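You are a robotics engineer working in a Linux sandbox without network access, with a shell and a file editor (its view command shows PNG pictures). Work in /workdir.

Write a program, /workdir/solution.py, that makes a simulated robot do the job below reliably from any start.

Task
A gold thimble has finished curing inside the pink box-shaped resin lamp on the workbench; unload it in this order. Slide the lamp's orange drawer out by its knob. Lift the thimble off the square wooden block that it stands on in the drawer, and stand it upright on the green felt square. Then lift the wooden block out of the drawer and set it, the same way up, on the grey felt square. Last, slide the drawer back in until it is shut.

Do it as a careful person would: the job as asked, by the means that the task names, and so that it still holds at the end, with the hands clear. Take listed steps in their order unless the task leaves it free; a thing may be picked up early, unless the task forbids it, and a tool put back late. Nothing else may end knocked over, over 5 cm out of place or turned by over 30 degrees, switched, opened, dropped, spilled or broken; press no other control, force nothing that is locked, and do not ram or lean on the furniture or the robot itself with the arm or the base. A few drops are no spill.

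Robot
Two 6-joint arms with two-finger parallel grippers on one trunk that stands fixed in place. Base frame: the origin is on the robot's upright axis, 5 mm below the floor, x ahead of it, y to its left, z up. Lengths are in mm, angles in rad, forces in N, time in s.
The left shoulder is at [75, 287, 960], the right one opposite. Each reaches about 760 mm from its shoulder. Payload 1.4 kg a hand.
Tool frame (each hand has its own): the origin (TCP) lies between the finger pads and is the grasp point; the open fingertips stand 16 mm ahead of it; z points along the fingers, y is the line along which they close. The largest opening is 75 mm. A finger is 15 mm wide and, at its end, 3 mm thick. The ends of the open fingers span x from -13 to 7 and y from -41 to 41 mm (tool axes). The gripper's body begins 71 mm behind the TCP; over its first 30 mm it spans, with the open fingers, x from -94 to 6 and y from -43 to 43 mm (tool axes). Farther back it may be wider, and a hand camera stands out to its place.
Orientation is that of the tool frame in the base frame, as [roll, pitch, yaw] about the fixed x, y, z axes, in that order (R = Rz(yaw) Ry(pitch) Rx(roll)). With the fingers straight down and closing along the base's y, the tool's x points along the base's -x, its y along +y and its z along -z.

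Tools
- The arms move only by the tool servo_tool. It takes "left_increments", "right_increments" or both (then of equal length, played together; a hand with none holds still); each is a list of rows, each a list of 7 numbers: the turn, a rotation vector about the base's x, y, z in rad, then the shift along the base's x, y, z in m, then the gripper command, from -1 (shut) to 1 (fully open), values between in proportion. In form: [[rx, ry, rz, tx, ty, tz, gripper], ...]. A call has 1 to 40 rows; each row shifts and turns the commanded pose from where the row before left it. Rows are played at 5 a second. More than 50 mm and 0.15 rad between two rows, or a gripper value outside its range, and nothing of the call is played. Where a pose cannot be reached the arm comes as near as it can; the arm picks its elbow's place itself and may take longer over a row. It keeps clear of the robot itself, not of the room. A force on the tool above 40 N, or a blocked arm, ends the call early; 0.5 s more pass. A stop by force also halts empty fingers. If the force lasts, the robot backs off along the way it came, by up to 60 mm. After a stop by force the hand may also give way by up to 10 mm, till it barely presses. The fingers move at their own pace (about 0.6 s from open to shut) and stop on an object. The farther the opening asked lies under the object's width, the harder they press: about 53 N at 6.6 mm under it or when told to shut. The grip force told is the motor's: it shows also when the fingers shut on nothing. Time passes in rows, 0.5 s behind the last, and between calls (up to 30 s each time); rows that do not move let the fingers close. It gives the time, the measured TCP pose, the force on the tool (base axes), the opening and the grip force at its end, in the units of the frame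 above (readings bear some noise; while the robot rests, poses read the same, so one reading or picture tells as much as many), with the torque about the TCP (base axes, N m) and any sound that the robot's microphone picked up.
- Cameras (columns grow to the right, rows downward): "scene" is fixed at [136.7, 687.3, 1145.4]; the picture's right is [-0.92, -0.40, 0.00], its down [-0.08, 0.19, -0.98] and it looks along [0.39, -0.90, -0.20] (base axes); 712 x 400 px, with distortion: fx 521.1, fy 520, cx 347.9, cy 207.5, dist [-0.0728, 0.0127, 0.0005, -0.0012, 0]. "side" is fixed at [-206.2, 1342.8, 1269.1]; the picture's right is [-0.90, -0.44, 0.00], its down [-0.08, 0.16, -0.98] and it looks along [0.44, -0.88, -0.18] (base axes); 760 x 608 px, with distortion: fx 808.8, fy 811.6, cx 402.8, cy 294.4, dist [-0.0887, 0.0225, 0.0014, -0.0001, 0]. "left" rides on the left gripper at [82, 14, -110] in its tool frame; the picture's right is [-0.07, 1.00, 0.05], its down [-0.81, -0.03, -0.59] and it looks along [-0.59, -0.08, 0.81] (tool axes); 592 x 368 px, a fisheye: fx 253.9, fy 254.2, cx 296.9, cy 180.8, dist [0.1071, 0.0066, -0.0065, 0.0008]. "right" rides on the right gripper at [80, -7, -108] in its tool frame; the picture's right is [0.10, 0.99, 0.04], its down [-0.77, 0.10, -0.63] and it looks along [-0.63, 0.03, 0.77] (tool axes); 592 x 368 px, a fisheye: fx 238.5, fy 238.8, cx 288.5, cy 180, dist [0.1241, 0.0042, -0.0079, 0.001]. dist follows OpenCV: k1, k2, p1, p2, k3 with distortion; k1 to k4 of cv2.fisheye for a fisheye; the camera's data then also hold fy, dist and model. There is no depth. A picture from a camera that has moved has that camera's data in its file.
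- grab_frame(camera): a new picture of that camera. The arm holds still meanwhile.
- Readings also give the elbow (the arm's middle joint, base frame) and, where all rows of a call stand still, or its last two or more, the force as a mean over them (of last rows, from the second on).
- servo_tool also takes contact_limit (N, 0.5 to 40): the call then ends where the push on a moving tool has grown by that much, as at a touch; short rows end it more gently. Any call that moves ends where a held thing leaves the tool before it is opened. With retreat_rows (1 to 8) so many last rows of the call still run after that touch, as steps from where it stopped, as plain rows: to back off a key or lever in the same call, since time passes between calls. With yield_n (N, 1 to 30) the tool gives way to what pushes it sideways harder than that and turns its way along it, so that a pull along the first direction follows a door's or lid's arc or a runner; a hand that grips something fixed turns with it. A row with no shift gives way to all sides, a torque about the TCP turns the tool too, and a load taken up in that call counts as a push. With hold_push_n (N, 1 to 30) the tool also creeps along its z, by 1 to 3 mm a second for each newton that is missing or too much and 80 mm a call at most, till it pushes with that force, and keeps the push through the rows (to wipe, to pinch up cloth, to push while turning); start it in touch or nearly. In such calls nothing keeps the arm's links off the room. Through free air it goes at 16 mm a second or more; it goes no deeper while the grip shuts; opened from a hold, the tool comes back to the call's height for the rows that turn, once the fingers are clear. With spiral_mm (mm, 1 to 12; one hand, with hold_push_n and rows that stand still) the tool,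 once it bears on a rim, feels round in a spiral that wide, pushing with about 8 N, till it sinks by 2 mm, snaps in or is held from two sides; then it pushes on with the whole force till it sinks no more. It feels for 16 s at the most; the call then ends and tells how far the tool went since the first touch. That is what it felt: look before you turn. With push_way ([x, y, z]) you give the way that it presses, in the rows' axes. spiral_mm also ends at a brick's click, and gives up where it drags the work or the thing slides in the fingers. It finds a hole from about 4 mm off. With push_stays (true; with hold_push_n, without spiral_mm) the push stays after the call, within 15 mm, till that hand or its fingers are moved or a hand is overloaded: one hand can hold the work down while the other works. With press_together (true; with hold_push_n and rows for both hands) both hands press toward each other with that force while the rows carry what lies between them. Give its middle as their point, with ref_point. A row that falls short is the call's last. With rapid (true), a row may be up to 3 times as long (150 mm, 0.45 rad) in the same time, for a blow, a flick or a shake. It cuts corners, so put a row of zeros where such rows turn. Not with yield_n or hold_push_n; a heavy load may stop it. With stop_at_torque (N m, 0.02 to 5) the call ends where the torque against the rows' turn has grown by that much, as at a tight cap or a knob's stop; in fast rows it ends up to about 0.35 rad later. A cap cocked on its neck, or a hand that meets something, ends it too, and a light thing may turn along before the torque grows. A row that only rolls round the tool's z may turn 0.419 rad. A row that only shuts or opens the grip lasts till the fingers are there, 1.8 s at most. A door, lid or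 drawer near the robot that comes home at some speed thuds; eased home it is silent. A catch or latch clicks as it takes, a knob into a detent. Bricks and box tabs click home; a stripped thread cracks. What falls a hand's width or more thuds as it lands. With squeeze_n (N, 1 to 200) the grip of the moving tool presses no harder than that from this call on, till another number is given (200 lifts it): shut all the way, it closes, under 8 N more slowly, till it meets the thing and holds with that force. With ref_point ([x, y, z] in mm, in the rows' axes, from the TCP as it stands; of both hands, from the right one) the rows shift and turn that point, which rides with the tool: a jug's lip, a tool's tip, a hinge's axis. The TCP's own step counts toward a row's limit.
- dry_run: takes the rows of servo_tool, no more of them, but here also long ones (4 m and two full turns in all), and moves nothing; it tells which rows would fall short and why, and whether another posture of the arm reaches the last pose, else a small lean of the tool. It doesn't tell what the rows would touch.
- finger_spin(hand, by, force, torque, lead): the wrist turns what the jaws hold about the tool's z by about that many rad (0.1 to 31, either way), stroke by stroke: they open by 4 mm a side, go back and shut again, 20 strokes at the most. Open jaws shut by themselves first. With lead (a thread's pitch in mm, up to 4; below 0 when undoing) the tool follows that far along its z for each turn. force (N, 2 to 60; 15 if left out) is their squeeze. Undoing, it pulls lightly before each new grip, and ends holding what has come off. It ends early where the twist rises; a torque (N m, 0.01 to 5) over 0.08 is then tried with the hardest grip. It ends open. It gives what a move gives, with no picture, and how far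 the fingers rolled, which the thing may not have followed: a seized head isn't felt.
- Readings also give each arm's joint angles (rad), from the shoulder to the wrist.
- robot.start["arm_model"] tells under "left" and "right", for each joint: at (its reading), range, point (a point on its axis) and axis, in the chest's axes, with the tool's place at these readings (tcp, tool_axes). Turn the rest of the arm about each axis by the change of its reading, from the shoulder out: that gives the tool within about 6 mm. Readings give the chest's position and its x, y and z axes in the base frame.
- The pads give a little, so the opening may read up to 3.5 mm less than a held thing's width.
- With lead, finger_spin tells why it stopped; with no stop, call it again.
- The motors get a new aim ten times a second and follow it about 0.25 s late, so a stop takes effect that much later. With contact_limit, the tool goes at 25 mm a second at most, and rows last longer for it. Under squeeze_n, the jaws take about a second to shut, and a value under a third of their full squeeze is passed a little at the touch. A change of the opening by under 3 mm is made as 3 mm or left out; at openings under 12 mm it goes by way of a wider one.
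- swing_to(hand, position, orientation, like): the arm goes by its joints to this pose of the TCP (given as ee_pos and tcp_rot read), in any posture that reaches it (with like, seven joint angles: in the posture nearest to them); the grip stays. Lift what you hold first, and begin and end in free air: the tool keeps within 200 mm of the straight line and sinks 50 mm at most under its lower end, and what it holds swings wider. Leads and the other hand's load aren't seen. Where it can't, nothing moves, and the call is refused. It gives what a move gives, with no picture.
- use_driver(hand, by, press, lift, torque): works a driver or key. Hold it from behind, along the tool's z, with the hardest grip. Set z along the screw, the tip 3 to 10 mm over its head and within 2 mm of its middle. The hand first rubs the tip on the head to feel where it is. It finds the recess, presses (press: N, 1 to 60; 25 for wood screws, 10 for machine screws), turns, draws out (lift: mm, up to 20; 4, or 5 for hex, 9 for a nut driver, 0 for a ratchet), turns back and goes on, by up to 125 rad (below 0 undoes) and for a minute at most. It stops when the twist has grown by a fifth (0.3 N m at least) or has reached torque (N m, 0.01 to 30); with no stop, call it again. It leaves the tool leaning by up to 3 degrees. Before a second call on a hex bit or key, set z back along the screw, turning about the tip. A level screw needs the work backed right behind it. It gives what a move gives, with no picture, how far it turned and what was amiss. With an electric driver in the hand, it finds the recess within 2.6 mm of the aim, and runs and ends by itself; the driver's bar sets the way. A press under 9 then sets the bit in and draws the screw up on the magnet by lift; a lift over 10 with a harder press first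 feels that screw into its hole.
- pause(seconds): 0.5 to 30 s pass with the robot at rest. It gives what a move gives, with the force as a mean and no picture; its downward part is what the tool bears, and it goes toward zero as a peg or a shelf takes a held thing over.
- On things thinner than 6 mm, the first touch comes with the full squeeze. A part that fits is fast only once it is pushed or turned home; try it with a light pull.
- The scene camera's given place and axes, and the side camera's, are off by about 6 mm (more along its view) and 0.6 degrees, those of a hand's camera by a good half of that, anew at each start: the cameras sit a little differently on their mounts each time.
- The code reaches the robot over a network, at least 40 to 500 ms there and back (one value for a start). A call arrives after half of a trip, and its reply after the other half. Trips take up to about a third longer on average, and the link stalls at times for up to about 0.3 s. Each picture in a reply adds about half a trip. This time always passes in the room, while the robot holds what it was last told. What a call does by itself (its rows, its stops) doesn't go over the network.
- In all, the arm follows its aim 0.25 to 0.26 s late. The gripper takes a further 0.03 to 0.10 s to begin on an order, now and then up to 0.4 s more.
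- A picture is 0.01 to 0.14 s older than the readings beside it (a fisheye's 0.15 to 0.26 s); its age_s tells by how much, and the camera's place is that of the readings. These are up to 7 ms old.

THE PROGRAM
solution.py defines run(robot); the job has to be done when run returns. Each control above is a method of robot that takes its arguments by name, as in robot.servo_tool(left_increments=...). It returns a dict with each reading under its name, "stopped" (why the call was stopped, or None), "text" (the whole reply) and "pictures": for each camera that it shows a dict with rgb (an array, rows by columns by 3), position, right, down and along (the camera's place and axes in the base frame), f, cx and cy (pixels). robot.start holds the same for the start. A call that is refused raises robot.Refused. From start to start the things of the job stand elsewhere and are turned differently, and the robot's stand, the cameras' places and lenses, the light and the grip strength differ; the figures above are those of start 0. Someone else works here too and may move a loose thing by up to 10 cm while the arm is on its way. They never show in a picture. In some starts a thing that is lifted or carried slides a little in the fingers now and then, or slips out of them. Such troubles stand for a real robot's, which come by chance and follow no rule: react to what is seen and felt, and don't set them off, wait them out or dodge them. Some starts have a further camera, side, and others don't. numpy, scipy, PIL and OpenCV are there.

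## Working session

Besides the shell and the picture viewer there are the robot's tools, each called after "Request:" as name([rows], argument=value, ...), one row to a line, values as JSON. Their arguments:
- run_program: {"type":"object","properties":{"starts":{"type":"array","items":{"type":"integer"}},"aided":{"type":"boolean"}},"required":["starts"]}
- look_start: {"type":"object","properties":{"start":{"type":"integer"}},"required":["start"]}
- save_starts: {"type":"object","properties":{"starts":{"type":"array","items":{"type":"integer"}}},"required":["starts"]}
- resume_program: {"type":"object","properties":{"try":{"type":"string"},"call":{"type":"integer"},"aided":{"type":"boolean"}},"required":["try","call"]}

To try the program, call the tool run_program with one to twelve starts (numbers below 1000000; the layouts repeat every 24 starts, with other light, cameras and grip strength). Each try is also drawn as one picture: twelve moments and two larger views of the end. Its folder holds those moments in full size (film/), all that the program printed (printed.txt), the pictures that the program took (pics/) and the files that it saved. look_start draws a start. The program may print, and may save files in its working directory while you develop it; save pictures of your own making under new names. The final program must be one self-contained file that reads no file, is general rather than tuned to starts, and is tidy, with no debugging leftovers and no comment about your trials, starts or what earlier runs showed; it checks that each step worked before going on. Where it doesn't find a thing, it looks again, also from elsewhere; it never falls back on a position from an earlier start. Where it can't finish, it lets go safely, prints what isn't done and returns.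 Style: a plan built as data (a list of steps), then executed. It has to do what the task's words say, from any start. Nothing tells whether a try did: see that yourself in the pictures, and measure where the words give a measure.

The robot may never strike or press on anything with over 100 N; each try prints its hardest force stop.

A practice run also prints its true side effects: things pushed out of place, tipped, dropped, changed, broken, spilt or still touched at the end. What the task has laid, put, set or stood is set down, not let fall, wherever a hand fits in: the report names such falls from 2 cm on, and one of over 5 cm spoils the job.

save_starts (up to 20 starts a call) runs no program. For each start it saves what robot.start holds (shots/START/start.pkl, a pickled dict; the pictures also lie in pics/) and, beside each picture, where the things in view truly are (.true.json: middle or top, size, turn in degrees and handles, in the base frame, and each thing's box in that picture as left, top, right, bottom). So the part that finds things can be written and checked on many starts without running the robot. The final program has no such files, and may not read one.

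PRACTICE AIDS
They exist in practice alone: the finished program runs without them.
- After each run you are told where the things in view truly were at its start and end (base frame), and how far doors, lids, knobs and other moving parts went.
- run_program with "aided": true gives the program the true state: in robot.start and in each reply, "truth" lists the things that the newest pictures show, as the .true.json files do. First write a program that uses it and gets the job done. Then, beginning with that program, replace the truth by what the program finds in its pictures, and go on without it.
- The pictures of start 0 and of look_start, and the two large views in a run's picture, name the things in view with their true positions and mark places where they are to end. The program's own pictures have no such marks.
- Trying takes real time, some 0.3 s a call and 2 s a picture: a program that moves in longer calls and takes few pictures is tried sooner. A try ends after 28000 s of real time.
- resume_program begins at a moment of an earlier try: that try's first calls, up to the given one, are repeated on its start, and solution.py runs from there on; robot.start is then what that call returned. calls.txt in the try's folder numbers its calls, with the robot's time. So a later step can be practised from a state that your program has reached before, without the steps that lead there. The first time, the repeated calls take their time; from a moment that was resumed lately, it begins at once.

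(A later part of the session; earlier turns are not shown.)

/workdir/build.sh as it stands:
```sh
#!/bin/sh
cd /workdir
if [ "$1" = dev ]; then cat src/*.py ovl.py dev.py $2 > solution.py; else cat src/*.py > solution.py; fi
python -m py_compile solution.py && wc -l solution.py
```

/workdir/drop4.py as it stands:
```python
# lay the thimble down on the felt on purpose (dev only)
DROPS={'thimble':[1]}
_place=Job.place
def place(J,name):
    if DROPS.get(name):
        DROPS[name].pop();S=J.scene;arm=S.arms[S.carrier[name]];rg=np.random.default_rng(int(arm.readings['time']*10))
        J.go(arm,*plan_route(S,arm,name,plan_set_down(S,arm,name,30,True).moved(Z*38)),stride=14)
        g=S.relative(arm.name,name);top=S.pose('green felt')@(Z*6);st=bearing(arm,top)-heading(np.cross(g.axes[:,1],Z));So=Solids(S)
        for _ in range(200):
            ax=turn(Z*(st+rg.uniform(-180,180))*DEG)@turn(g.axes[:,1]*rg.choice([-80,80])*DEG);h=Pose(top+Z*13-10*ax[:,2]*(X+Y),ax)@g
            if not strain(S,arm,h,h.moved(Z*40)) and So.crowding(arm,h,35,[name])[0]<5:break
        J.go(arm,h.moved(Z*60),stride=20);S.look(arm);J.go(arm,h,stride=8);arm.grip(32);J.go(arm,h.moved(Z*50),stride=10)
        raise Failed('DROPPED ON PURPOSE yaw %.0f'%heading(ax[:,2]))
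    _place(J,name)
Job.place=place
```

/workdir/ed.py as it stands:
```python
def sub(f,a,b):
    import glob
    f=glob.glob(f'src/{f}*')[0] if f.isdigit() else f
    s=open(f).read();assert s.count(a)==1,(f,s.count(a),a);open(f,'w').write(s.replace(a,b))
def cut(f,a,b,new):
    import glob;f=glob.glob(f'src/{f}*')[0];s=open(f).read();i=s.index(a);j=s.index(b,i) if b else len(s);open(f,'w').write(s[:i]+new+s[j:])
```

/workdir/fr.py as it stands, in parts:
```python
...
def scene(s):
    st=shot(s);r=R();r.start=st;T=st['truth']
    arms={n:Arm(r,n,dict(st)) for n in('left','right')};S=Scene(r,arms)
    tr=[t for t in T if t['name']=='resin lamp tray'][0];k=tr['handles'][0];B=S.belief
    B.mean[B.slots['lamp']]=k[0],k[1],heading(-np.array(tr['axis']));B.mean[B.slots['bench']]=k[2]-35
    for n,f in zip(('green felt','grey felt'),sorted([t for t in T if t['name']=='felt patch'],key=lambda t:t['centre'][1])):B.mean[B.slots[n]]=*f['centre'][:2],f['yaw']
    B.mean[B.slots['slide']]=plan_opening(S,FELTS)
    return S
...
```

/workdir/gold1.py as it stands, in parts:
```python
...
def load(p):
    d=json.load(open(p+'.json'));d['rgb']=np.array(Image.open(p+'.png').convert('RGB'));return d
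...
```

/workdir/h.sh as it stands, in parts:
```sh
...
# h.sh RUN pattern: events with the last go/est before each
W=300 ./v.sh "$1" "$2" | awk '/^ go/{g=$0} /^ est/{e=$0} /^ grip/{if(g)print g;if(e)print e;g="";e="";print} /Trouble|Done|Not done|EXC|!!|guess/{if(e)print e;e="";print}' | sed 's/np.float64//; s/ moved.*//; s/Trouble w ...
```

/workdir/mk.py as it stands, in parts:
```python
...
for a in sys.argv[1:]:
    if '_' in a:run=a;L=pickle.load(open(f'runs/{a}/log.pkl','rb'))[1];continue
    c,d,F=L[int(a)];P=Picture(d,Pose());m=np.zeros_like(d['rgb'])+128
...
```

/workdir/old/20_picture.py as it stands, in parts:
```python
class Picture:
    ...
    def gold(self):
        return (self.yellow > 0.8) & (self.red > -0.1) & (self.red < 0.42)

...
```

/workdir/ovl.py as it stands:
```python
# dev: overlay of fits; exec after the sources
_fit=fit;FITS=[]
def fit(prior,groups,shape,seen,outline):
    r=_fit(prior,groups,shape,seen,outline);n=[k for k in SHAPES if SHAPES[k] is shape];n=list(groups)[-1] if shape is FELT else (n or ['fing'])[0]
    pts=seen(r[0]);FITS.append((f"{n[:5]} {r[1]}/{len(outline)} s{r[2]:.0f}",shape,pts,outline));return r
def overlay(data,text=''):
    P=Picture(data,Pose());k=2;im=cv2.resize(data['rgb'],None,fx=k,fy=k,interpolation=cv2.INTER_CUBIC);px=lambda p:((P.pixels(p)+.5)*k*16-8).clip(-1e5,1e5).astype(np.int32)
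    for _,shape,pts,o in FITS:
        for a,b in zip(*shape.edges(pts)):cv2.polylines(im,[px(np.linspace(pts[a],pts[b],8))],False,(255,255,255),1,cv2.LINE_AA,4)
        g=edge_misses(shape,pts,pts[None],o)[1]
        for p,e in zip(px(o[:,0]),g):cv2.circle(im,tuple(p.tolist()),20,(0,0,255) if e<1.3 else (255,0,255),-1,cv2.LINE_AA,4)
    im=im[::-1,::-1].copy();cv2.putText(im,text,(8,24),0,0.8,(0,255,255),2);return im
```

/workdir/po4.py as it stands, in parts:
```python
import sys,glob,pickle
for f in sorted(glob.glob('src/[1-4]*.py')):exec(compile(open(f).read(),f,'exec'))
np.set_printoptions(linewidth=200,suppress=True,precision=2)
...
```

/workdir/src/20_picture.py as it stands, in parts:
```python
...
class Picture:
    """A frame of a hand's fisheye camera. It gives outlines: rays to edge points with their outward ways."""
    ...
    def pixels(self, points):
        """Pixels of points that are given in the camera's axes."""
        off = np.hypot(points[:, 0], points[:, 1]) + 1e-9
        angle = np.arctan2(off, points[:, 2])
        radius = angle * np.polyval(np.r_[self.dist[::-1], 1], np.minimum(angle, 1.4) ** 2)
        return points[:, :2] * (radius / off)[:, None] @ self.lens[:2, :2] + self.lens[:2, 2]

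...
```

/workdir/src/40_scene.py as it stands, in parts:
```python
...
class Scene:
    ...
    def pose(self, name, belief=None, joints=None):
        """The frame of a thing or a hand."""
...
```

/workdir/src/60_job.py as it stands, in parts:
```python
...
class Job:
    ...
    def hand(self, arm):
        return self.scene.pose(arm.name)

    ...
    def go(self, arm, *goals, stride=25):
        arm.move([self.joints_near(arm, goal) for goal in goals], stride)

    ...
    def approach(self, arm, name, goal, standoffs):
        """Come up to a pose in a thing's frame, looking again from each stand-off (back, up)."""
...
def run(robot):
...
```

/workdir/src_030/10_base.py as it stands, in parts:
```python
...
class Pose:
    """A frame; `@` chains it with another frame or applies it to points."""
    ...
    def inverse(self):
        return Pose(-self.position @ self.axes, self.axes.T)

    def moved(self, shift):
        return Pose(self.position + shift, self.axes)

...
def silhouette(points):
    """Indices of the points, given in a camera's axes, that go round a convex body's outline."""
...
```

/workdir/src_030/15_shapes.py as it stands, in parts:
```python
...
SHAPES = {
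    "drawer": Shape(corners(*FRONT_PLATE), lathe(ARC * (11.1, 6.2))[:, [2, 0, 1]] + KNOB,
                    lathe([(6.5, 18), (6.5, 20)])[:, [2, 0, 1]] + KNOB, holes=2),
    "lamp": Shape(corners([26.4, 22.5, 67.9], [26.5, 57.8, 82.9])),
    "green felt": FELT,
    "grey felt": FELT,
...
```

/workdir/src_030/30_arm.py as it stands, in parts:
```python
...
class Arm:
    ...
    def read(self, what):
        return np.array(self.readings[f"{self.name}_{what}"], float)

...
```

Request:
run_program(starts=[3000,3002,3003,3004], aided=true)

```text
start 3000: the program ran to its end; ended at 398 s after 185 calls; force stops 0; side effects: thimble tipped; felt patch was pushed out of place; print block was dragged, not carried; picture: runs/032_start3000/film.png
truly, at the start (base frame, mm): resin lamp tray middle [729.0, 17.0, 884.0], slid to 0.0 (shut 0.0, open 105.0); felt patch middle [470.0, -148.0, 868.0], turned 136.0 degrees; printing block middle [735.0, 17.0, 890.0], turned -92.0 degrees; felt patch middle [552.0, 174.0, 868.0], turned -103.0 degrees; resin pendant middle [443.0, 44.0, 869.0], turned -127.0 degrees; resin pendant middle [445.0, -23.0, 869.0], turned -45.0 degrees; felt flower middle [465.0, 241.0, 868.0], turned -93.0 degrees; tape cassette middle [523.0, -343.0, 873.0], turned -36.0 degrees; chipboard tag middle [443.0, -412.0, 867.0], turned -92.0 degrees; wooden tag middle [472.0, 395.0, 868.0], turned -134.0 degrees
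truly, at the end (base frame, mm): resin lamp tray middle [629.0, 20.0, 884.0], slid to 99.8 (shut 0.0, open 105.0); thimble middle [470.0, -66.0, 879.0], turned -152.0 degrees; felt patch middle [464.0, -71.0, 868.0], turned 133.0 degrees; printing block middle [635.0, 20.0, 890.0], turned -92.0 degrees; felt patch middle [552.0, 174.0, 868.0], turned -103.0 degrees; felt flower middle [465.0, 241.0, 868.0], turned -93.0 degrees; wooden tag middle [472.0, 395.0, 868.0], turned -134.0 degrees; tape cassette middle [523.0, -343.0, 873.0], turned -36.0 degrees; chipboard tag middle [443.0, -412.0, 867.0], turned -92.0 degrees; resin pendant middle [443.0, 44.0, 869.0], turned -127.0 degrees; resin pendant middle [439.0, -13.0, 869.0], turned -31.0 degrees; rubber stamp middle [591.0, -376.0, 900.0], turned -115.0 degrees; label printer print key middle [687.0, -237.0, 917.0], slid to -0.0 (shut 0.0, open 3.0); glue gun dock power switch middle [670.0, 209.0, 890.0], turned to -10.0 degrees (shut -10.0, open 10.0); label printer text key middle [689.0, -167.0, 917.0], slid to -0.0 (shut 0.0, open 3.0); glue gun trigger middle [722.0, 237.0, 965.0], slid to -0.0 (shut 0.0, open 9.0)
truly, parts that move: resin lamp tray slides from 0 (shut) to 105 (open) mm: 0 at the start, 0 to 99.8 on the way, 99.8 at the end; glue gun dock power switch turns from -10 (shut) to 10 (open) degrees: -10 at the start, -10 to -10 on the way, -10 at the end; glue gun trigger slides from 0 (shut) to 9 (open) mm: -0 at the start, -0 to -0 on the way, -0 at the end; embosser crank turns from 0 (shut) to 1080 (open) degrees: 0 at the start, 0 to 0 on the way, 0 at the end; label printer print key slides from 0 (shut) to 3 (open) mm: -0 at the start, -0 to -0 on the way, -0 at the end; label printer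 text key slides from 0 (shut) to 3 (open) mm: -0 at the start, -0 to -0 on the way, -0 at the end; resin lamp start key slides from 0 (shut) to 3 (open) mm: -0 at the start, -0 to -0 on the way, -0 at the end

start 3002: the program ran to its end; ended at 331 s after 184 calls; force stops 0; side effects: thimble tipped; felt patch was pushed out of place; print block was dragged, not carried; picture: runs/032_start3002/film.png
truly, at the start (base frame, mm): resin lamp tray middle [669.0, -110.0, 876.0], slid to 0.0 (shut 0.0, open 105.0); thimble middle [674.0, -111.0, 904.0], turned -95.0 degrees; felt patch middle [383.0, -257.0, 859.0], turned 39.0 degrees; printing block middle [674.0, -111.0, 882.0], turned -95.0 degrees; felt patch middle [520.0, 7.0, 859.0], turned 144.0 degrees; resin pendant middle [395.0, -140.0, 860.0], turned -41.0 degrees; resin pendant middle [392.0, -57.0, 860.0], turned -66.0 degrees; wooden tag middle [462.0, 216.0, 859.0], turned -62.0 degrees; felt flower middle [421.0, 135.0, 859.0], turned -96.0 degrees; leather patch middle [445.0, 491.0, 859.0], turned -95.0 degrees; tape cassette middle [460.0, -375.0, 865.0], turned -143.0 degrees; embosser crank middle [580.0, 470.0, 915.0], turned to 0.0 degrees (shut 0.0, open 1080.0); chipboard tag middle [353.0, -472.0, 858.0], turned -93.0 degrees; leather patch middle [453.0, 581.0, 859.0], turned -95.0 degrees; label printer text key middle [619.0, -292.0, 908.0], slid to -0.0 (shut 0.0, open 3.0); resin lamp start key middle [660.0, -160.0, 948.0], slid to -0.0 (shut 0.0, open 3.0)
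truly, at the end (base frame, mm): resin lamp tray middle [569.0, -102.0, 876.0], slid to 100.0 (shut 0.0, open 105.0); thimble middle [393.0, -337.0, 870.0], turned 19.0 degrees; felt patch middle [396.0, -334.0, 859.0], turned 44.0 degrees; printing block middle [575.0, -102.0, 882.0], turned -95.0 degrees; felt patch middle [520.0, 7.0, 859.0], turned 144.0 degrees; wooden tag middle [462.0, 216.0, 859.0], turned -62.0 degrees; felt flower middle [421.0, 135.0, 859.0], turned -96.0 degrees; resin pendant middle [400.0, -140.0, 860.0], turned -42.0 degrees; tape cassette middle [460.0, -375.0, 865.0], turned -143.0 degrees; resin pendant middle [392.0, -57.0, 860.0], turned -66.0 degrees; label printer text key middle [619.0, -292.0, 908.0], slid to -0.0 (shut 0.0, open 3.0); chipboard tag middle [353.0, -472.0, 858.0], turned -93.0 degrees; label printer print key middle [613.0, -361.0, 908.0], slid to -0.0 (shut 0.0, open 3.0); resin lamp start key middle [660.0, -160.0, 948.0], slid to -0.0 (shut 0.0, open 3.0); glue gun dock power switch middle [621.0, 85.0, 881.0], turned to -10.0 degrees (shut -10.0, open 10.0); glue gun trigger middle [673.0, 110.0, 956.0], slid to -0.0 (shut 0.0, open 9.0)
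truly, parts that move: resin lamp tray slides from 0 (shut) to 105 (open) mm: 0 at the start, 0 to 100 on the way, 100 at the end; embosser crank turns from 0 (shut) to 1080 (open) degrees: 0 at the start, 0 to 0 on the way, 0 at the end; label printer text key slides from 0 (shut) to 3 (open) mm: -0 at the start, -0 to -0 on the way, -0 at the end; resin lamp start key slides from 0 (shut) to 3 (open) mm: -0 at the start, -0 to -0 on the way, -0 at the end; glue gun dock power switch turns from -10 (shut) to 10 (open) degrees: -10 at the start, -10 to -10 on the way, -10 at the end; glue gun trigger slides from 0 (shut) to 9 (open) mm: -0 at the start, -0 to -0 on the way, -0 at the end; label printer print key slides from 0 (shut) to 3 (open) mm: -0 at the start, -0 to -0 on the way, -0 at the end

start 3003: the program ran to its end; ended at 323 s after 175 calls; force stops 0; side effects: thimble tipped; felt patch was pushed out of place; resin pendant was pushed out of place; print block was dragged, not carried; picture: runs/032_start3003/film.png
truly, at the start (base frame, mm): resin lamp tray middle [701.0, -37.0, 881.0], slid to 0.0 (shut 0.0, open 105.0); felt patch middle [412.0, -173.0, 865.0], turned 43.0 degrees; printing block middle [706.0, -37.0, 887.0], turned -89.0 degrees; felt patch middle [502.0, 70.0, 865.0], turned 30.0 degrees; resin pendant middle [416.0, -18.0, 866.0], turned -76.0 degrees; resin pendant middle [436.0, -85.0, 866.0], turned -89.0 degrees; felt flower middle [421.0, 168.0, 865.0], turned -90.0 degrees; wooden tag middle [438.0, 241.0, 865.0], turned -92.0 degrees; tape cassette middle [513.0, -321.0, 870.0], turned -72.0 degrees; glue gun dock power switch middle [632.0, 152.0, 887.0], turned to -10.0 degrees (shut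 -10.0, open 10.0); label printer text key middle [669.0, -223.0, 914.0], slid to -0.0 (shut 0.0, open 3.0); chipboard tag middle [489.0, -495.0, 864.0], turned -87.0 degrees; label printer print key middle [671.0, -293.0, 914.0], slid to -0.0 (shut 0.0, open 3.0); resin lamp start key middle [697.0, -87.0, 954.0], slid to -0.0 (shut 0.0, open 3.0); glue gun trigger middle [682.0, 183.0, 962.0], slid to -0.0 (shut 0.0, open 9.0)
truly, at the end (base frame, mm): resin lamp tray middle [597.0, -39.0, 881.0], slid to 103.2 (shut 0.0, open 105.0); thimble middle [418.0, -96.0, 875.0], turned -167.0 degrees; felt patch middle [413.0, -90.0, 865.0], turned 54.0 degrees; printing block middle [603.0, -39.0, 887.0], turned -89.0 degrees; felt patch middle [502.0, 70.0, 865.0], turned 30.0 degrees; wooden tag middle [438.0, 241.0, 865.0], turned -92.0 degrees; felt flower middle [421.0, 168.0, 865.0], turned -90.0 degrees; tape cassette middle [513.0, -321.0, 870.0], turned -72.0 degrees; resin pendant middle [458.0, -38.0, 866.0], turned -140.0 degrees; resin pendant middle [416.0, -18.0, 866.0], turned -76.0 degrees; glue gun dock power switch middle [632.0, 152.0, 887.0], turned to -10.0 degrees (shut -10.0, open 10.0); glue gun trigger middle [682.0, 183.0, 962.0], slid to -0.0 (shut 0.0, open 9.0); label printer text key middle [669.0, -223.0, 914.0], slid to -0.0 (shut 0.0, open 3.0); chipboard tag middle [489.0, -495.0, 864.0], turned -87.0 degrees; label printer print key middle [671.0, -293.0, 914.0], slid to -0.0 (shut 0.0, open 3.0); glue gun middle [707.0, 183.0, 951.0], turned -89.0 degrees
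truly, parts that move: resin lamp tray slides from 0 (shut) to 105 (open) mm: 0 at the start, 0 to 103.2 on the way, 103.2 at the end; glue gun dock power switch turns from -10 (shut) to 10 (open) degrees: -10 at the start, -10 to -10 on the way, -10 at the end; label printer text key slides from 0 (shut) to 3 (open) mm: -0 at the start, -0 to -0 on the way, -0 at the end; label printer print key slides from 0 (shut) to 3 (open) mm: -0 at the start, -0 to -0 on the way, -0 at the end; resin lamp start key slides from 0 (shut) to 3 (open) mm: -0 at the start, -0 to -0 on the way, -0 at the end; glue gun trigger slides from 0 (shut) to 9 (open) mm: -0 at the start, -0 to -0 on the way, -0 at the end; embosser crank turns from 0 (shut) to 1080 (open) degrees: 0 at the start, 0 to 0 on the way, 0 at the end; embosser roller turns from 0 (shut) to 360 (open) degrees: 0 at the start, 0 to 0 on the way, 0 at the end

start 3004: the program ran to its end; ended at 475 s after 296 calls; force stops 0; side effects: felt patch was pushed out of place; picture: runs/032_start3004/film.png
truly, at the start (base frame, mm): resin lamp tray middle [692.0, -113.0, 876.0], slid to 0.0 (shut 0.0, open 105.0); felt patch middle [446.0, -286.0, 860.0], turned 74.0 degrees; printing block middle [698.0, -113.0, 882.0], turned -96.0 degrees; felt patch middle [536.0, 5.0, 860.0], turned -12.0 degrees; resin pendant middle [405.0, -127.0, 860.0], turned -72.0 degrees; resin pendant middle [414.0, -58.0, 860.0], turned -124.0 degrees; felt flower middle [436.0, 127.0, 859.0], turned -92.0 degrees; wooden tag middle [444.0, 252.0, 859.0], turned -66.0 degrees; tape cassette middle [436.0, -430.0, 865.0], turned -106.0 degrees; label printer text key middle [638.0, -293.0, 909.0], slid to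 -0.0 (shut 0.0, open 3.0); chipboard tag middle [410.0, -510.0, 858.0], turned -100.0 degrees; resin lamp start key middle [682.0, -162.0, 948.0], slid to -0.0 (shut 0.0, open 3.0); label printer print key middle [631.0, -363.0, 909.0], slid to -0.0 (shut 0.0, open 3.0); glue gun dock power switch middle [648.0, 83.0, 881.0], turned to -10.0 degrees (shut -10.0, open 10.0); glue gun trigger middle [702.0, 107.0, 956.0], slid to -0.0 (shut 0.0, open 9.0); rubber stamp middle [501.0, -544.0, 892.0], turned -69.0 degrees
truly, at the end (base frame, mm): resin lamp tray middle [694.0, -115.0, 876.0], slid to 0.0 (shut 0.0, open 105.0); thimble middle [414.0, -236.0, 874.0], turned -103.0 degrees; felt patch middle [427.0, -234.0, 860.0], turned 75.0 degrees; printing block middle [528.0, 10.0, 875.0], turned -101.0 degrees; felt patch middle [536.0, 5.0, 860.0], turned -12.0 degrees; wooden tag middle [444.0, 252.0, 859.0], turned -66.0 degrees; resin pendant middle [405.0, -127.0, 860.0], turned -72.0 degrees; felt flower middle [436.0, 127.0, 859.0], turned -92.0 degrees; resin pendant middle [414.0, -58.0, 860.0], turned -124.0 degrees; tape cassette middle [436.0, -432.0, 865.0], turned -108.0 degrees; label printer text key middle [638.0, -293.0, 909.0], slid to -0.0 (shut 0.0, open 3.0); label printer print key middle [631.0, -363.0, 909.0], slid to -0.0 (shut 0.0, open 3.0); resin lamp start key middle [683.0, -164.0, 949.0], slid to -0.0 (shut 0.0, open 3.0); leather patch middle [482.0, 493.0, 859.0], turned -96.0 degrees; chipboard tag middle [410.0, -510.0, 858.0], turned -100.0 degrees; embosser crank middle [616.0, 469.0, 915.0], turned to 0.0 degrees (shut 0.0, open 1080.0)
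truly, parts that move: resin lamp tray slides from 0 (shut) to 105 (open) mm: 0 at the start, 0 to 104.8 on the way, 0 at the end; label printer text key slides from 0 (shut) to 3 (open) mm: -0 at the start, -0 to -0 on the way, -0 at the end; resin lamp start key slides from 0 (shut) to 3 (open) mm: -0 at the start, -0 to -0 on the way, -0 at the end; label printer print key slides from 0 (shut) to 3 (open) mm: -0 at the start, -0 to -0 on the way, -0 at the end; glue gun dock power switch turns from -10 (shut) to 10 (open) degrees: -10 at the start, -10 to -10 on the way, -10 at the end; glue gun trigger slides from 0 (shut) to 9 (open) mm: -0 at the start, -0 to -0 on the way, -0 at the end; embosser crank turns from 0 (shut) to 1080 (open) degrees: 0 at the start, 0 to 0 on the way, 0 at the end
```

```bash
cd /workdir && cat v.sh; for s in 3000 3002 3003 3004; do echo == $s; sed -n '/DROPPED/,$p' runs/032_start$s/dev.txt | grep -E "^  go|grip|Trouble|guess|est thimble|!!" | awk '/^  go/{g=$0} /est th/{e=$0} /grip|!!/{if(g)print g;if(e)print e;g="";e="";print} /Trouble|guess/{print}' | sed 's/np.float64//; s/Trouble with .*felt.: /T: /; s/\(err \[[^]]*\]\) \[[^]]*\]/\1/; s/  */ /g' | cut -c1-110 | head -22; done
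```

```text
#!/bin/sh
# v.sh RUN [from-pattern] : condensed dev log
cd /workdir; sed -n "/${2:-.}/,\$p" runs/$1/dev.txt | sed 's/  */ /g; s/\[ /[/g; s/ \]/]/g; s/\. / /g; s/\.\]/]/g' | cut -c1-${W:-190}
== 3000
T: DROPPED ON PURPOSE yaw -86
 grip r (0,) None 1.7 moved [ 0.4 -0.3 2.7]
 grip r ((19.0),) None 0.0 moved [0.5 0. 0.2]
 guess thimble 15 0.66 up 0.47 [ 476.5 -148.7 17. ]
 guess thimble 15 0.74 up 0.45 [ 476.6 -146.7 17. ]
 guess thimble 15 0.65 up 0.46 [ 478. -150.6 17. ]
 go r t168 [ 479. -166. 901.] pitch 39 yaw 98 err [-1.6 0.5 1.1] F [-5. 0.4 -0.1] w 41.4
 est thimble bench [ 480.4 -150. 17. ] tilt 99 true ([473.0, -153.0], -2.0, 100)
 grip r (0,) None 0.1 moved [-0.5 -0.2 -0.4]
T: the thimble is not between the fingers
 grip r ((19.0),) None 0.1 moved [-0.1 0.3 0.4]
 guess thimble 15 0.71 up 0.53 [ 475.5 -131.7 17. ]
 guess thimble 15 0.71 up 0.49 [ 476.2 -129.5 17. ]
 guess thimble 15 0.68 up 0.43 [ 477.8 -133.4 17. ]
 go r t220 [ 480. -147. 899.] pitch 39 yaw 98 err [-1.8 -0.9 -0.4] F [0. 0.2 0.9] w 40.5
 est thimble bench [ 484.6 -131.2 17.2] tilt 99 true ([472.0, -135.0], -2.0, 100)
 grip r (0,) None 19.1 moved [-0.3 0.3 -0.2]
T: the thimble is not between the fingers
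 grip r ((19.0),) None 0.0 moved [0. 0. 0.]
 guess thimble 15 0.68 up 0.50 [ 477. -114.8 17. ]
 guess thimble 15 0.59 up 0.41 [ 476.9 -113.5 17. ]
 guess thimble 15 0.75 up 0.51 [ 479.2 -114.7 17. ]
== 3002
T: DROPPED ON PURPOSE yaw 100
 grip r (0,) None 0.1 moved [0. 0.1 2.8]
 grip r ((19.0),) None 0.2 moved [ 0. -0.2 0. ]
 guess thimble 6 0.70 up 0.52 [ 397.3 -255.8 17. ]
 guess thimble 6 0.67 up 0.53 [ 397.4 -253.5 17. ]
 guess thimble 6 0.75 up 0.56 [ 397.5 -256.4 17. ]
 go r t140 [ 383. -245. 886.] pitch 36 yaw -89 err [-0.3 -0.5 -0.9] F [-2.3 -2.4 -0.1] w 38.8
 est thimble bench [ 397.8 -252.7 16.9] tilt 99 true ([382.0, -250.0], -2.0, 100)
 !! stopped in row 1 (right hand): the held thing left the tool; the commanded pose is now the measured one {}
T: stopped in row 1 (right hand): the held thing left the tool; the commanded pose is now the measured one
 grip r ((19.0),) None 0.0 moved [ 0. -0.2 0. ]
 guess thimble 6 0.71 up 0.49 [ 396.5 -265.6 17. ]
 guess thimble 6 0.72 up 0.53 [ 395.9 -266.6 17. ]
 guess thimble 6 0.75 up 0.48 [ 396.2 -268.9 17. ]
 go r t183 [ 384. -261. 885.] pitch 36 yaw -89 err [-0.2 -0.3 0.5] F [ 0. -1.2 2.1] w 39.1
 est thimble bench [ 396.8 -266.7 16.7] tilt 99 true ([382.0, -265.0], -3.0, 100)
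 !! stopped in row 1 (right hand): the held thing left the tool; the commanded pose is now the measured one {}
T: stopped in row 1 (right hand): the held thing left the tool; the commanded pose is now the measured one
 grip r ((19.0),) None 0.1 moved [ 0. -0.2 0. ]
 guess thimble 6 0.67 up 0.46 [ 400. -289.1 17. ]
 guess thimble 6 0.76 up 0.58 [ 400.3 -289.5 17. ]
 guess thimble 6 0.73 up 0.44 [ 400.8 -291.3 17. ]
== 3003
T: DROPPED ON PURPOSE yaw -98
 grip r (0,) None 8.1 moved [0.2 0. 1.8]
 grip r ((19.0),) None 0.1 moved [0. 0.1 0. ]
 guess thimble 14 0.70 up 0.45 [ 424.5 -164. 17. ]
 guess thimble 14 0.69 up 0.45 [ 424.1 -163.9 17. ]
 guess thimble 0 0.69 up 0.69 [ 425.1 -174.8 6. ]
T: the right hand cannot reach there
 guess thimble 14 0.69 up 0.46 [ 424.2 -164. 17. ]
 guess thimble 14 0.70 up 0.46 [ 424.1 -163.1 17. ]
 guess thimble 0 0.70 up 0.70 [ 425. -174.5 6. ]
 go r t171 [ 409. -190. 886.] pitch 35 yaw 77 err [ 1.1 -0.5 -0.8] F [-0.1 -0.3 1.2] w 38.9
 est thimble bench [ 427.8 -165.2 16.7] tilt 99 true ([411.0, -183.0], -2.0, 99)
 !! stopped in row 1 (right hand): the held thing left the tool; the commanded pose is now the measured one {}
T: stopped in row 1 (right hand): the held thing left the tool; the commanded pose is now the measured one
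 grip r ((19.0),) None 0.0 moved [ 0. -0.1 0. ]
 guess thimble 14 0.68 up 0.56 [ 428. -148.7 17. ]
 guess thimble 14 0.68 up 0.47 [ 427.6 -148.1 17. ]
 guess thimble 5 0.69 up 0.68 [ 427.6 -168.6 17. ]
 go r t216 [ 415. -175. 886.] pitch 36 yaw 80 err [-0.2 -1.4 -0.6] F [1.1 0.7 2.2] w 39.0
 est thimble bench [ 432.5 -149.7 17. ] tilt 99 true ([417.0, -167.0], -2.0, 99)
 grip r (0,) None 0.0 moved [-0.7 1.1 0.1]
T: the thimble is not between the fingers
== 3004
T: DROPPED ON PURPOSE yaw -94
 grip r (0,) None 21.1 moved [ 0.3 -0.7 1.7]
 grip r ((19.0),) None 0.1 moved [0. 0. 0.]
 guess thimble 14 0.77 up 0.40 [ 439. -288.2 17. ]
 guess thimble 14 0.77 up 0.47 [ 439.3 -285.1 17. ]
 guess thimble 14 0.75 up 0.44 [ 440.7 -288.4 17. ]
 go r t130 [ 444. -300. 883.] pitch 34 yaw 80 err [1.7 1.5 0.9] F [ 3.3 0.5 -0.6] w 39.1
 !! stopped in row 1 (right hand): the held thing left the tool; the commanded pose is now the measured one {}
T: stopped in row 1 (right hand): the held thing left the tool; the commanded pose is now the measured one
 grip r ((19.0),) None 0.0 moved [0. 0.2 0. ]
 guess thimble 14 0.77 up 0.39 [ 438.8 -279.2 17. ]
 guess thimble 14 0.76 up 0.49 [ 438.3 -277.3 17. ]
 guess thimble 14 0.74 up 0.50 [ 439.5 -277.7 17. ]
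 go r t177 [ 455. -282. 882.] pitch 35 yaw 107 err [-0.7 1.2 1.3] F [-9.3 2.9 0.2] w 41.6
 est thimble bench [ 441. -278.9 18. ] tilt 99 true ([449.0, -271.0], -2.0, 98)
 grip r (0,) None 0.1 moved [ 0.2 0. -0.8]
T: the thimble is not between the fingers
 grip r ((19.0),) None 0.0 moved [ 0. -0.2 -0.1]
 guess thimble 15 0.75 up 0.41 [ 433.1 -259.7 17. ]
 guess thimble 15 0.73 up 0.46 [ 432.6 -256.7 17. ]
 guess thimble 15 0.77 up 0.38 [ 432.5 -259.6 17. ]
 go r t219 [ 452. -263. 882.] pitch 34 yaw 112 err [-0.9 1.2 2.3] F [-4.9 1.6 0.2] w 40.2
```

```bash
cd /workdir && W=170 ./v.sh 032_start3002 DROPPED | sed -n '28,62p'; python3 - <<'E'
import pickle,numpy as np
C,L,S=pickle.load(open('runs/032_start3002/log.pkl','rb'))
n=-1
for k,c in enumerate(C):
    o=c[2]
    if c[0]=='grab':n+=1
    if 26<=n<=31:
        T=o.get('truth',[]);print(k+1,c[0],n,[(t['name'][:5],t['centre'],t['tilt']) for t in T if t['name']=='thimble' or t['name']=='felt patch' and t['centre'][1]<-100],o.get('right_grip_width'),o.get('right_ee_pos'))
E
```

```text
 true slide 100.0 lamp [598.6 -105 892] -5.1 imble [382.0, -250.0] z-2 t100 block [575.0, -102.0] z13 t0
 go r t135 [384 -262 921] pitch 37 yaw -88 err [-0.9 1 -1.1] [0.3 -0.1 0.3] F [-0.6 -1.8 1.4] w 38.8
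 L30 r | fing 114/181 s1, drawe 114/125 s4, green 138/138 s1, thimb 10/26 s2, block 58/58 s0 B0.49 | jump block 4.5 drawe 4.3 green 3.5 | slide 99.7 lamp [608.1 -91 -3.5]
 true slide 100.0 lamp [598.6 -105 892] -5.1 imble [382.0, -250.0] z-2 t100 block [575.0, -102.0] z13 t0
 go r t138 [382 -252 893] pitch 37 yaw -88 err [-1 0.7 -1.5] [0 -0.2 0] F [0.3 0.1 1.2] w 38.8
 L31 r | fing 113/184 s0, drawe 124/135 s2, green 147/147 s2, thimb 21/41 s1, block 30/33 s0 B0.32 | jump block 1.4 drawe 0.9 green 0.9 thimb 5.0 | slide 99.9 lamp [607.6
 true slide 100.0 lamp [598.6 -105 892] -5.1 imble [382.0, -250.0] z-2 t100 block [575.0, -102.0] z13 t0
 est thimble bench [397.8 -252.7 16.9] tilt 99 true ([382.0, -250.0], -2.0, 100)
 go r t140 [383 -245 886] pitch 36 yaw -89 err [-0.3 -0.5 -0.9] [-0.1 0.1 0] F [-2.3 -2.4 -0.1] w 38.8
 !! stopped in row 1 (right hand): the held thing left the tool; the commanded pose is now the measured one {}
Trouble with 'stand the thimble on the green felt': stopped in row 1 (right hand): the held thing left the tool; the commanded pose is now the measured one
 grip r (np.float64(19.0),) None 0.0 moved [0 -0.2 0]
 go r t146 [385 -260 921] pitch 37 yaw -89 err [-0.7 0.6 -1.8] [0 0.2 -0.1] F [0.3 0.7 -1.2] w 19.0
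 go r t151 [366 -245 1045] pitch 27 yaw 40 err [0.1 0.6 0.9] [0.1 -0 0.1] F [4.5 -0.3 3] w 74.6
 L32 r | fing 138/201 s0, drawe 87/90 s1, green 89/89 s31, grey 46/48 s1, lamp 0/16 s0, lamp 7/12 s0, block 25/29 s0 B0.32 | jump block 10.2 drawe 9.5 green 13.2 grey 11.
 true slide 100.0 lamp [598.6 -105 892] -5.1 imble [382.0, -265.0] z-3 t100 block [575.0, -102.0] z13 t0
 go l t154 [387 228 1057] pitch 35 yaw -33 err [-0.8 0.1 -3.1] [-0.3 0.2 -0.7] F [-5.3 -0.2 -5.7] w 74.9
 L33 l | fing 130/214 s1, drawe 41/46 s1, green 38/42 s0, grey 57/159 s1, grey 13/159 s0, lamp 9/13 s0 B0.25 | jump drawe 0.8 green 2.2 | slide 101.4 lamp [607.3 -92.1 -3
 true slide 100.0 lamp [598.6 -105 892] -5.1 imble [382.0, -265.0] z-3 t100 block [575.0, -102.0] z13 t0
 go r t157 [363 -268 948] pitch 11 yaw 9 err [-0.8 1.1 0.6] [-0.2 -0.3 0.2] F [0.7 -0.8 1.5] w 74.6
 L34 r | fing 146/228 s0, drawe 0/20 s0, drawe 19/20 s0, drawe 0/50 s0, green 150/150 s2, grey 35/57 s1 B0.01 | jump green 2.2 grey 2.9 | slide 101.2 lamp [607.4 -92.1 -3
 true slide 100.0 lamp [598.6 -105 892] -5.1 imble [382.0, -265.0] z-3 t100 block [575.0, -102.0] z13 t0
 guess thimble 6 0.71 up 0.49 [396.5 -265.6 17]
 go r t160 [362 -278 946] pitch 12 yaw -46 err [0.4 0.2 -0.1] [-0.3 0.3 -0] F [1 0.8 0.8] w 74.6
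 L35 r | fing 143/208 s0, drawe 126/130 s1, green 147/147 s3, lamp 19/22 s0 B0.29 | jump drawe 4.8 green 1.5 lamp 3.7 | slide 99.5 lamp [607.8 -91.8 -4.1]
 true slide 100.0 lamp [598.6 -105 892] -5.1 imble [382.0, -265.0] z-3 t100 block [575.0, -102.0] z13 t0
 guess thimble 6 0.72 up 0.53 [395.9 -266.6 17]
 go r t165 [362 -279 947] pitch 13 yaw 57 err [0.7 0.6 -0.2] [0 -0.3 -0.2] F [-0.4 0.6 -0.8] w 74.6
 L36 r | fing 148/192 s0, drawe 77/81 s0, green 155/155 s2, grey 32/49 s4 B0.27 | jump drawe 1.0 green 2.1 grey 2.4 | slide 99.6 lamp [607.2 -91.9 -4]
 true slide 100.0 lamp [598.6 -105 892] -5.1 imble [382.0, -265.0] z-3 t100 block [575.0, -102.0] z13 t0
 guess thimble 6 0.75 up 0.48 [396.2 -268.9 17]
 go r t168 [369 -251 1046] pitch 27 yaw 38 err [-1.6 0.5 -0.4] [0.1 0.1 0.3] F [0.2 -0.1 -1.9] w 74.6
 go l t170 [381 382 1057] pitch 31 yaw 9 err [-1.6 -0 -0.4] [-0 0 -0.9] F [-3.8 -1.8 -4.8] w 74.9
 go r t175 [390 -303 1002] pitch 36 yaw -88 err [-0 2.1 -1.2] [0.2 -0.2 -0.1] F [0.2 -0.1 1.4] w 39.1
 go r t176 [390 -303 959] pitch 36 yaw -88 err [0.2 0.6 0.3] [0.2 -0.3 -0.3] F [0.1 0.7 1.2] w 39.1
69 grab 26 [('thimb', [382.0, -250.0, 870.0], 100), ('felt ', [383.0, -257.0, 859.0], 0)] None None
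70 servo 26 [('thimb', [382.0, -250.0, 870.0], 100), ('felt ', [383.0, -257.0, 859.0], 0)] 74.6 [362.8, -266.7, 943.1]
71 grab 27 [('thimb', [382.0, -250.0, 870.0], 100), ('felt ', [383.0, -257.0, 859.0], 0)] None None
72 servo 27 [('thimb', [382.0, -250.0, 870.0], 100), ('felt ', [383.0, -257.0, 859.0], 0)] 74.6 [361.6, -261.8, 944.5]
73 grab 28 [('thimb', [382.0, -250.0, 870.0], 100), ('felt ', [383.0, -257.0, 859.0], 0)] None None
74 servo 28 [('thimb', [382.0, -250.0, 870.0], 100), ('felt ', [383.0, -257.0, 859.0], 0)] 74.6 [366.7, -247.2, 1042.9]
75 servo 28 [('thimb', [382.0, -250.0, 870.0], 100), ('felt ', [383.0, -257.0, 859.0], 0)] 74.6 [366.7, -247.2, 1042.9]
76 servo 28 [('thimb', [382.0, -250.0, 870.0], 100), ('felt ', [383.0, -257.0, 859.0], 0)] 38.8 [389.5, -287.3, 999.9]
77 servo 28 [('thimb', [382.0, -250.0, 870.0], 100), ('felt ', [383.0, -257.0, 859.0], 0)] 38.8 [389.0, -288.8, 957.9]
78 grab 29 [('thimb', [382.0, -250.0, 870.0], 100), ('felt ', [383.0, -257.0, 859.0], 0)] None None
79 servo 29 [('thimb', [382.0, -250.0, 870.0], 100), ('felt ', [383.0, -257.0, 859.0], 0)] 38.8 [382.9, -260.6, 920.3]
80 grab 30 [('thimb', [382.0, -250.0, 870.0], 100), ('felt ', [383.0, -257.0, 859.0], 0)] None None
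81 servo 30 [('thimb', [382.0, -250.0, 870.0], 100), ('felt ', [383.0, -257.0, 859.0], 0)] 38.8 [381.0, -251.5, 891.7]
82 grab 31 [('thimb', [382.0, -250.0, 870.0], 100), ('felt ', [383.0, -257.0, 859.0], 0)] None None
83 servo 31 [('thimb', [382.0, -250.0, 870.0], 100), ('felt ', [383.0, -257.0, 859.0], 0)] 38.8 [382.8, -245.5, 885.2]
84 servo 31 [('thimb', [382.0, -265.0, 870.0], 100), ('felt ', [383.0, -266.0, 859.0], 0)] 0.0 [382.3, -245.5, 886.3]
85 servo 31 [('thimb', [382.0, -265.0, 870.0], 100), ('felt ', [383.0, -266.0, 859.0], 0)] 19.0 [382.3, -245.7, 886.3]
86 servo 31 [('thimb', [382.0, -265.0, 870.0], 100), ('felt ', [383.0, -266.0, 859.0], 0)] 19.0 [383.9, -259.3, 919.0]
87 servo 31 [('thimb', [382.0, -265.0, 870.0], 100), ('felt ', [383.0, -266.0, 859.0], 0)] 74.6 [366.3, -244.6, 1045.7]
```

```bash
cd /workdir && cat > gm.py <<'E'
# gm.py RUN idx.. : crops round the thimble: gold mask (magenta) and estimate (white)
import sys,glob,pickle
for f in sorted(glob.glob('src/[1-4]*.py')):exec(compile(open(f).read(),f,'exec'))
tiles=[];K=260
for a in sys.argv[1:]:
    if '_' in a:run=a;_,L,S=pickle.load(open(f'runs/{a}/log.pkl','rb'));continue
    c,d,F=L[int(a)];cp,ca,T,_,sz=S['cams'][int(a)];P=Picture(d,Pose());cam=Pose(cp,ca).inverse()
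    pts=cam@Pose(*T['thimble'])@(SHAPES['thimble'].points*(1+sz[[0,0,1]]/100));px=P.pixels(pts);m=px.mean(0);r=max(np.ptp(px,axis=0).max()*1.3,25);k=K/2/r
    M=np.array([[-k,0,K/2+m[0]*k],[0,-k,K/2+m[1]*k]]);im=np.ascontiguousarray(d['rgb']).astype(np.uint8);A=cv2.warpAffine(im,M,(K,K),flags=cv2.INTER_CUBIC);B=cv2.warpAffine(P.gold.astype(np.uint8),M,(K,K),flags=0)
    cv2.drawContours(A,cv2.findContours(B,cv2.RETR_LIST,1)[0],-1,(255,0,255),1);cv2.polylines(A,[(px[silhouette(pts)]@M[:,:2].T+M[:,2]).round().astype(np.int32)],True,(255,255,255))
    cv2.putText(A,f'{run[9:]} {a}',(2,14),0,.5,(0,255,255),1);tiles.append(A)
while len(tiles)%6:tiles.append(tiles[0]*0)
cv2.imwrite('m.png',np.vstack([np.hstack(tiles[i:i+6]) for i in range(0,len(tiles),6)])[...,::-1])
E
for s in 3000 3003 3004; do sed -n '/DROPPED/,$p' runs/032_start$s/dev.txt | grep -E "^  L.*thimb [0-9]+/|Trouble" | sed 's/^  \(L[0-9]*\).*\(thimb [0-9]*\/[0-9]*\).*/\1 \2/; s/Trouble.*/T/' | head -12 | tr '\n' ';'; echo; done; python3 gm.py 032_start3002 29 30 31 37 38 39 032_start3000 30 31 32 38 39 40 032_start3004 29 30 31 37 38 39
```

```text
T;L29 thimb 16/25;L30 thimb 17/36;L31 thimb 26/50;T;L37 thimb 15/22;L38 thimb 16/33;L39 thimb 21/45;T;L45 thimb 13/15;L46 thimb 17/25;L47 thimb 13/22;
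T;L29 thimb 18/34;T;L35 thimb 18/29;L36 thimb 18/35;L37 thimb 12/37;T;L43 thimb 17/34;L44 thimb 17/39;L45 thimb 17/37;T;L51 thimb 14/38;
T;L29 thimb 11/22;L30 thimb 14/35;L31 thimb 19/46;T;L37 thimb 11/18;L38 thimb 13/20;L39 thimb 16/31;T;L45 thimb 12/16;L46 thimb 17/30;L47 thimb 24/49;
```

View /workdir/m.png

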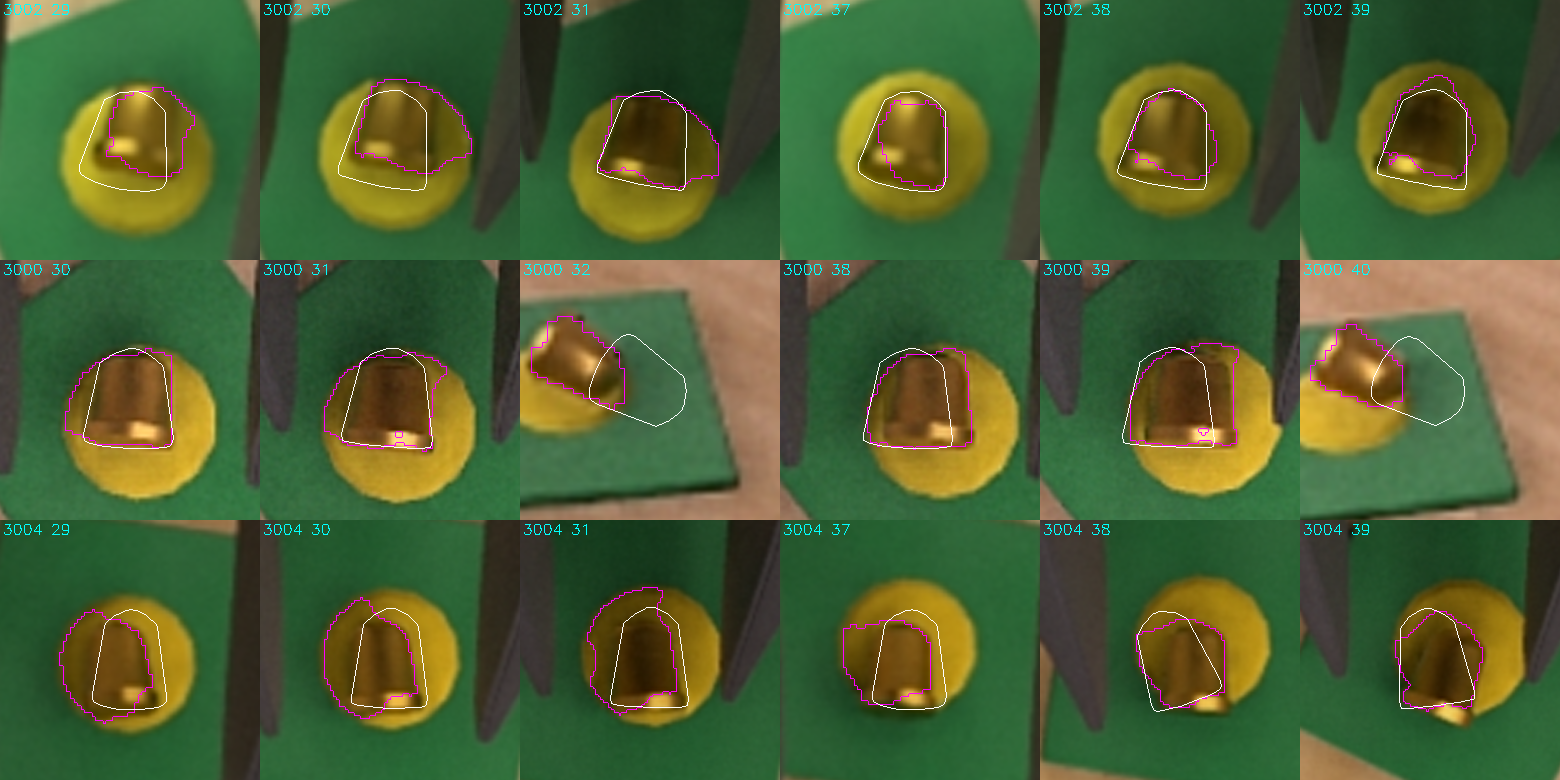

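```bash
cd /workdir && python3 - <<'E'
from ed import sub, cut
sub('50','depth = (5 - 6.5 *','depth = (7 - 6.5 *')
sub('50','''    elif thing.axes[2, 2] > 0.7:
''','''    elif not lying(thing):
''')
sub('50','''def holds(name, thing, straight):''','''def lying(thing):
    return thing.axes[2, 2] < 0.7


def holds(name, thing, straight):''')
sub('60','''            self.approach(arm, name, grasp, [(40, 75), (10, 36)])
''','''            self.approach(arm, name, grasp, [(40, 75), (10, 36)])
            if lying(scene.pose(name)):
                self.go(arm, self.hand(arm).moved(-Z * 5), stride=2)
''')
sub('60','''        """Grasp a thing and lift it."""''','''        """Grasp a thing and lift it. For one that lies on its side, the fingertips go right down to its support."""''')
E
./build.sh dev drop4.py; W=150 ./v.sh 032_start3003 DROPPED | sed -n '12,26p'
```

```text
1510 solution.py
 L26 r | fing 138/181 s0, drawe 90/93 s1, green 150/150 s1, grey 39/41 s0, block 19/20 s1 B0.30 | jump block 3.0 drawe 2.9 green 2.4 grey 2.3 | slide 
 true slide 103.2 lamp [630.2 -37.9 897] 1.1 imble [411.0, -183.0] z-2 t99 block [603.0, -39.0] z13 t0
 guess thimble 14 0.70 up 0.45 [424.5 -164 17]
 go r t113 [394 -181 950] pitch 14 yaw -27 err [0.2 -1.4 -2.2] [-0.1 0.4 0.3] F [4.5 1.5 0.4] w 75.0
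 L27 r | fing 134/185 s0, drawe 133/138 s1, green 138/138 s1, grey 88/88 s2, lamp 14/19 s0 B0.27 | jump drawe 3.1 green 3.0 grey 2.5 lamp 3.8 | slide 
 true slide 103.2 lamp [630.2 -37.9 897] 1.1 imble [411.0, -183.0] z-2 t99 block [603.0, -39.0] z13 t0
 guess thimble 14 0.69 up 0.45 [424.1 -163.9 17]
 go r t117 [394 -182 950] pitch 13 yaw 66 err [0.7 -0.6 -0.5] [0.2 -0.2 -0.1] F [3.6 2.6 -0.1] w 75.0
 L28 r | fing 144/182 s0, drawe 54/62 s1, green 151/151 s0, grey 61/63 s0 B0.02 | jump drawe 3.4 green 2.4 grey 3.5 | slide 102.6 lamp [638.2 -24.4 2.
 true slide 103.2 lamp [630.2 -37.9 897] 1.1 imble [411.0, -183.0] z-2 t99 block [603.0, -39.0] z13 t0
 guess thimble 0 0.69 up 0.69 [425.1 -174.8 6]
 go r t120 [369 -247 1044] pitch 28 yaw 36 err [-0.1 -1.5 1.5] [-0.2 -0.2 0] F [2.4 0.2 2.2] w 75.0
 go l t123 [369 382 1054] pitch 24 yaw 10 err [0.1 0.3 -2] [-0.1 0.3 -0.4] F [-1.5 -2 -3.3] w 75.0
 go r t130 [420 -152 1004] pitch 35 yaw 82 err [0.4 -1 -1.3] [-0.2 0 0.3] F [-5.3 0.8 -1.3] w 40.4
 go r t131 [419 -152 961] pitch 35 yaw 82 err [0.4 -0 0.5] [-0.2 0 0.3] F [-0.4 -0.6 1.4] w 40.4
```

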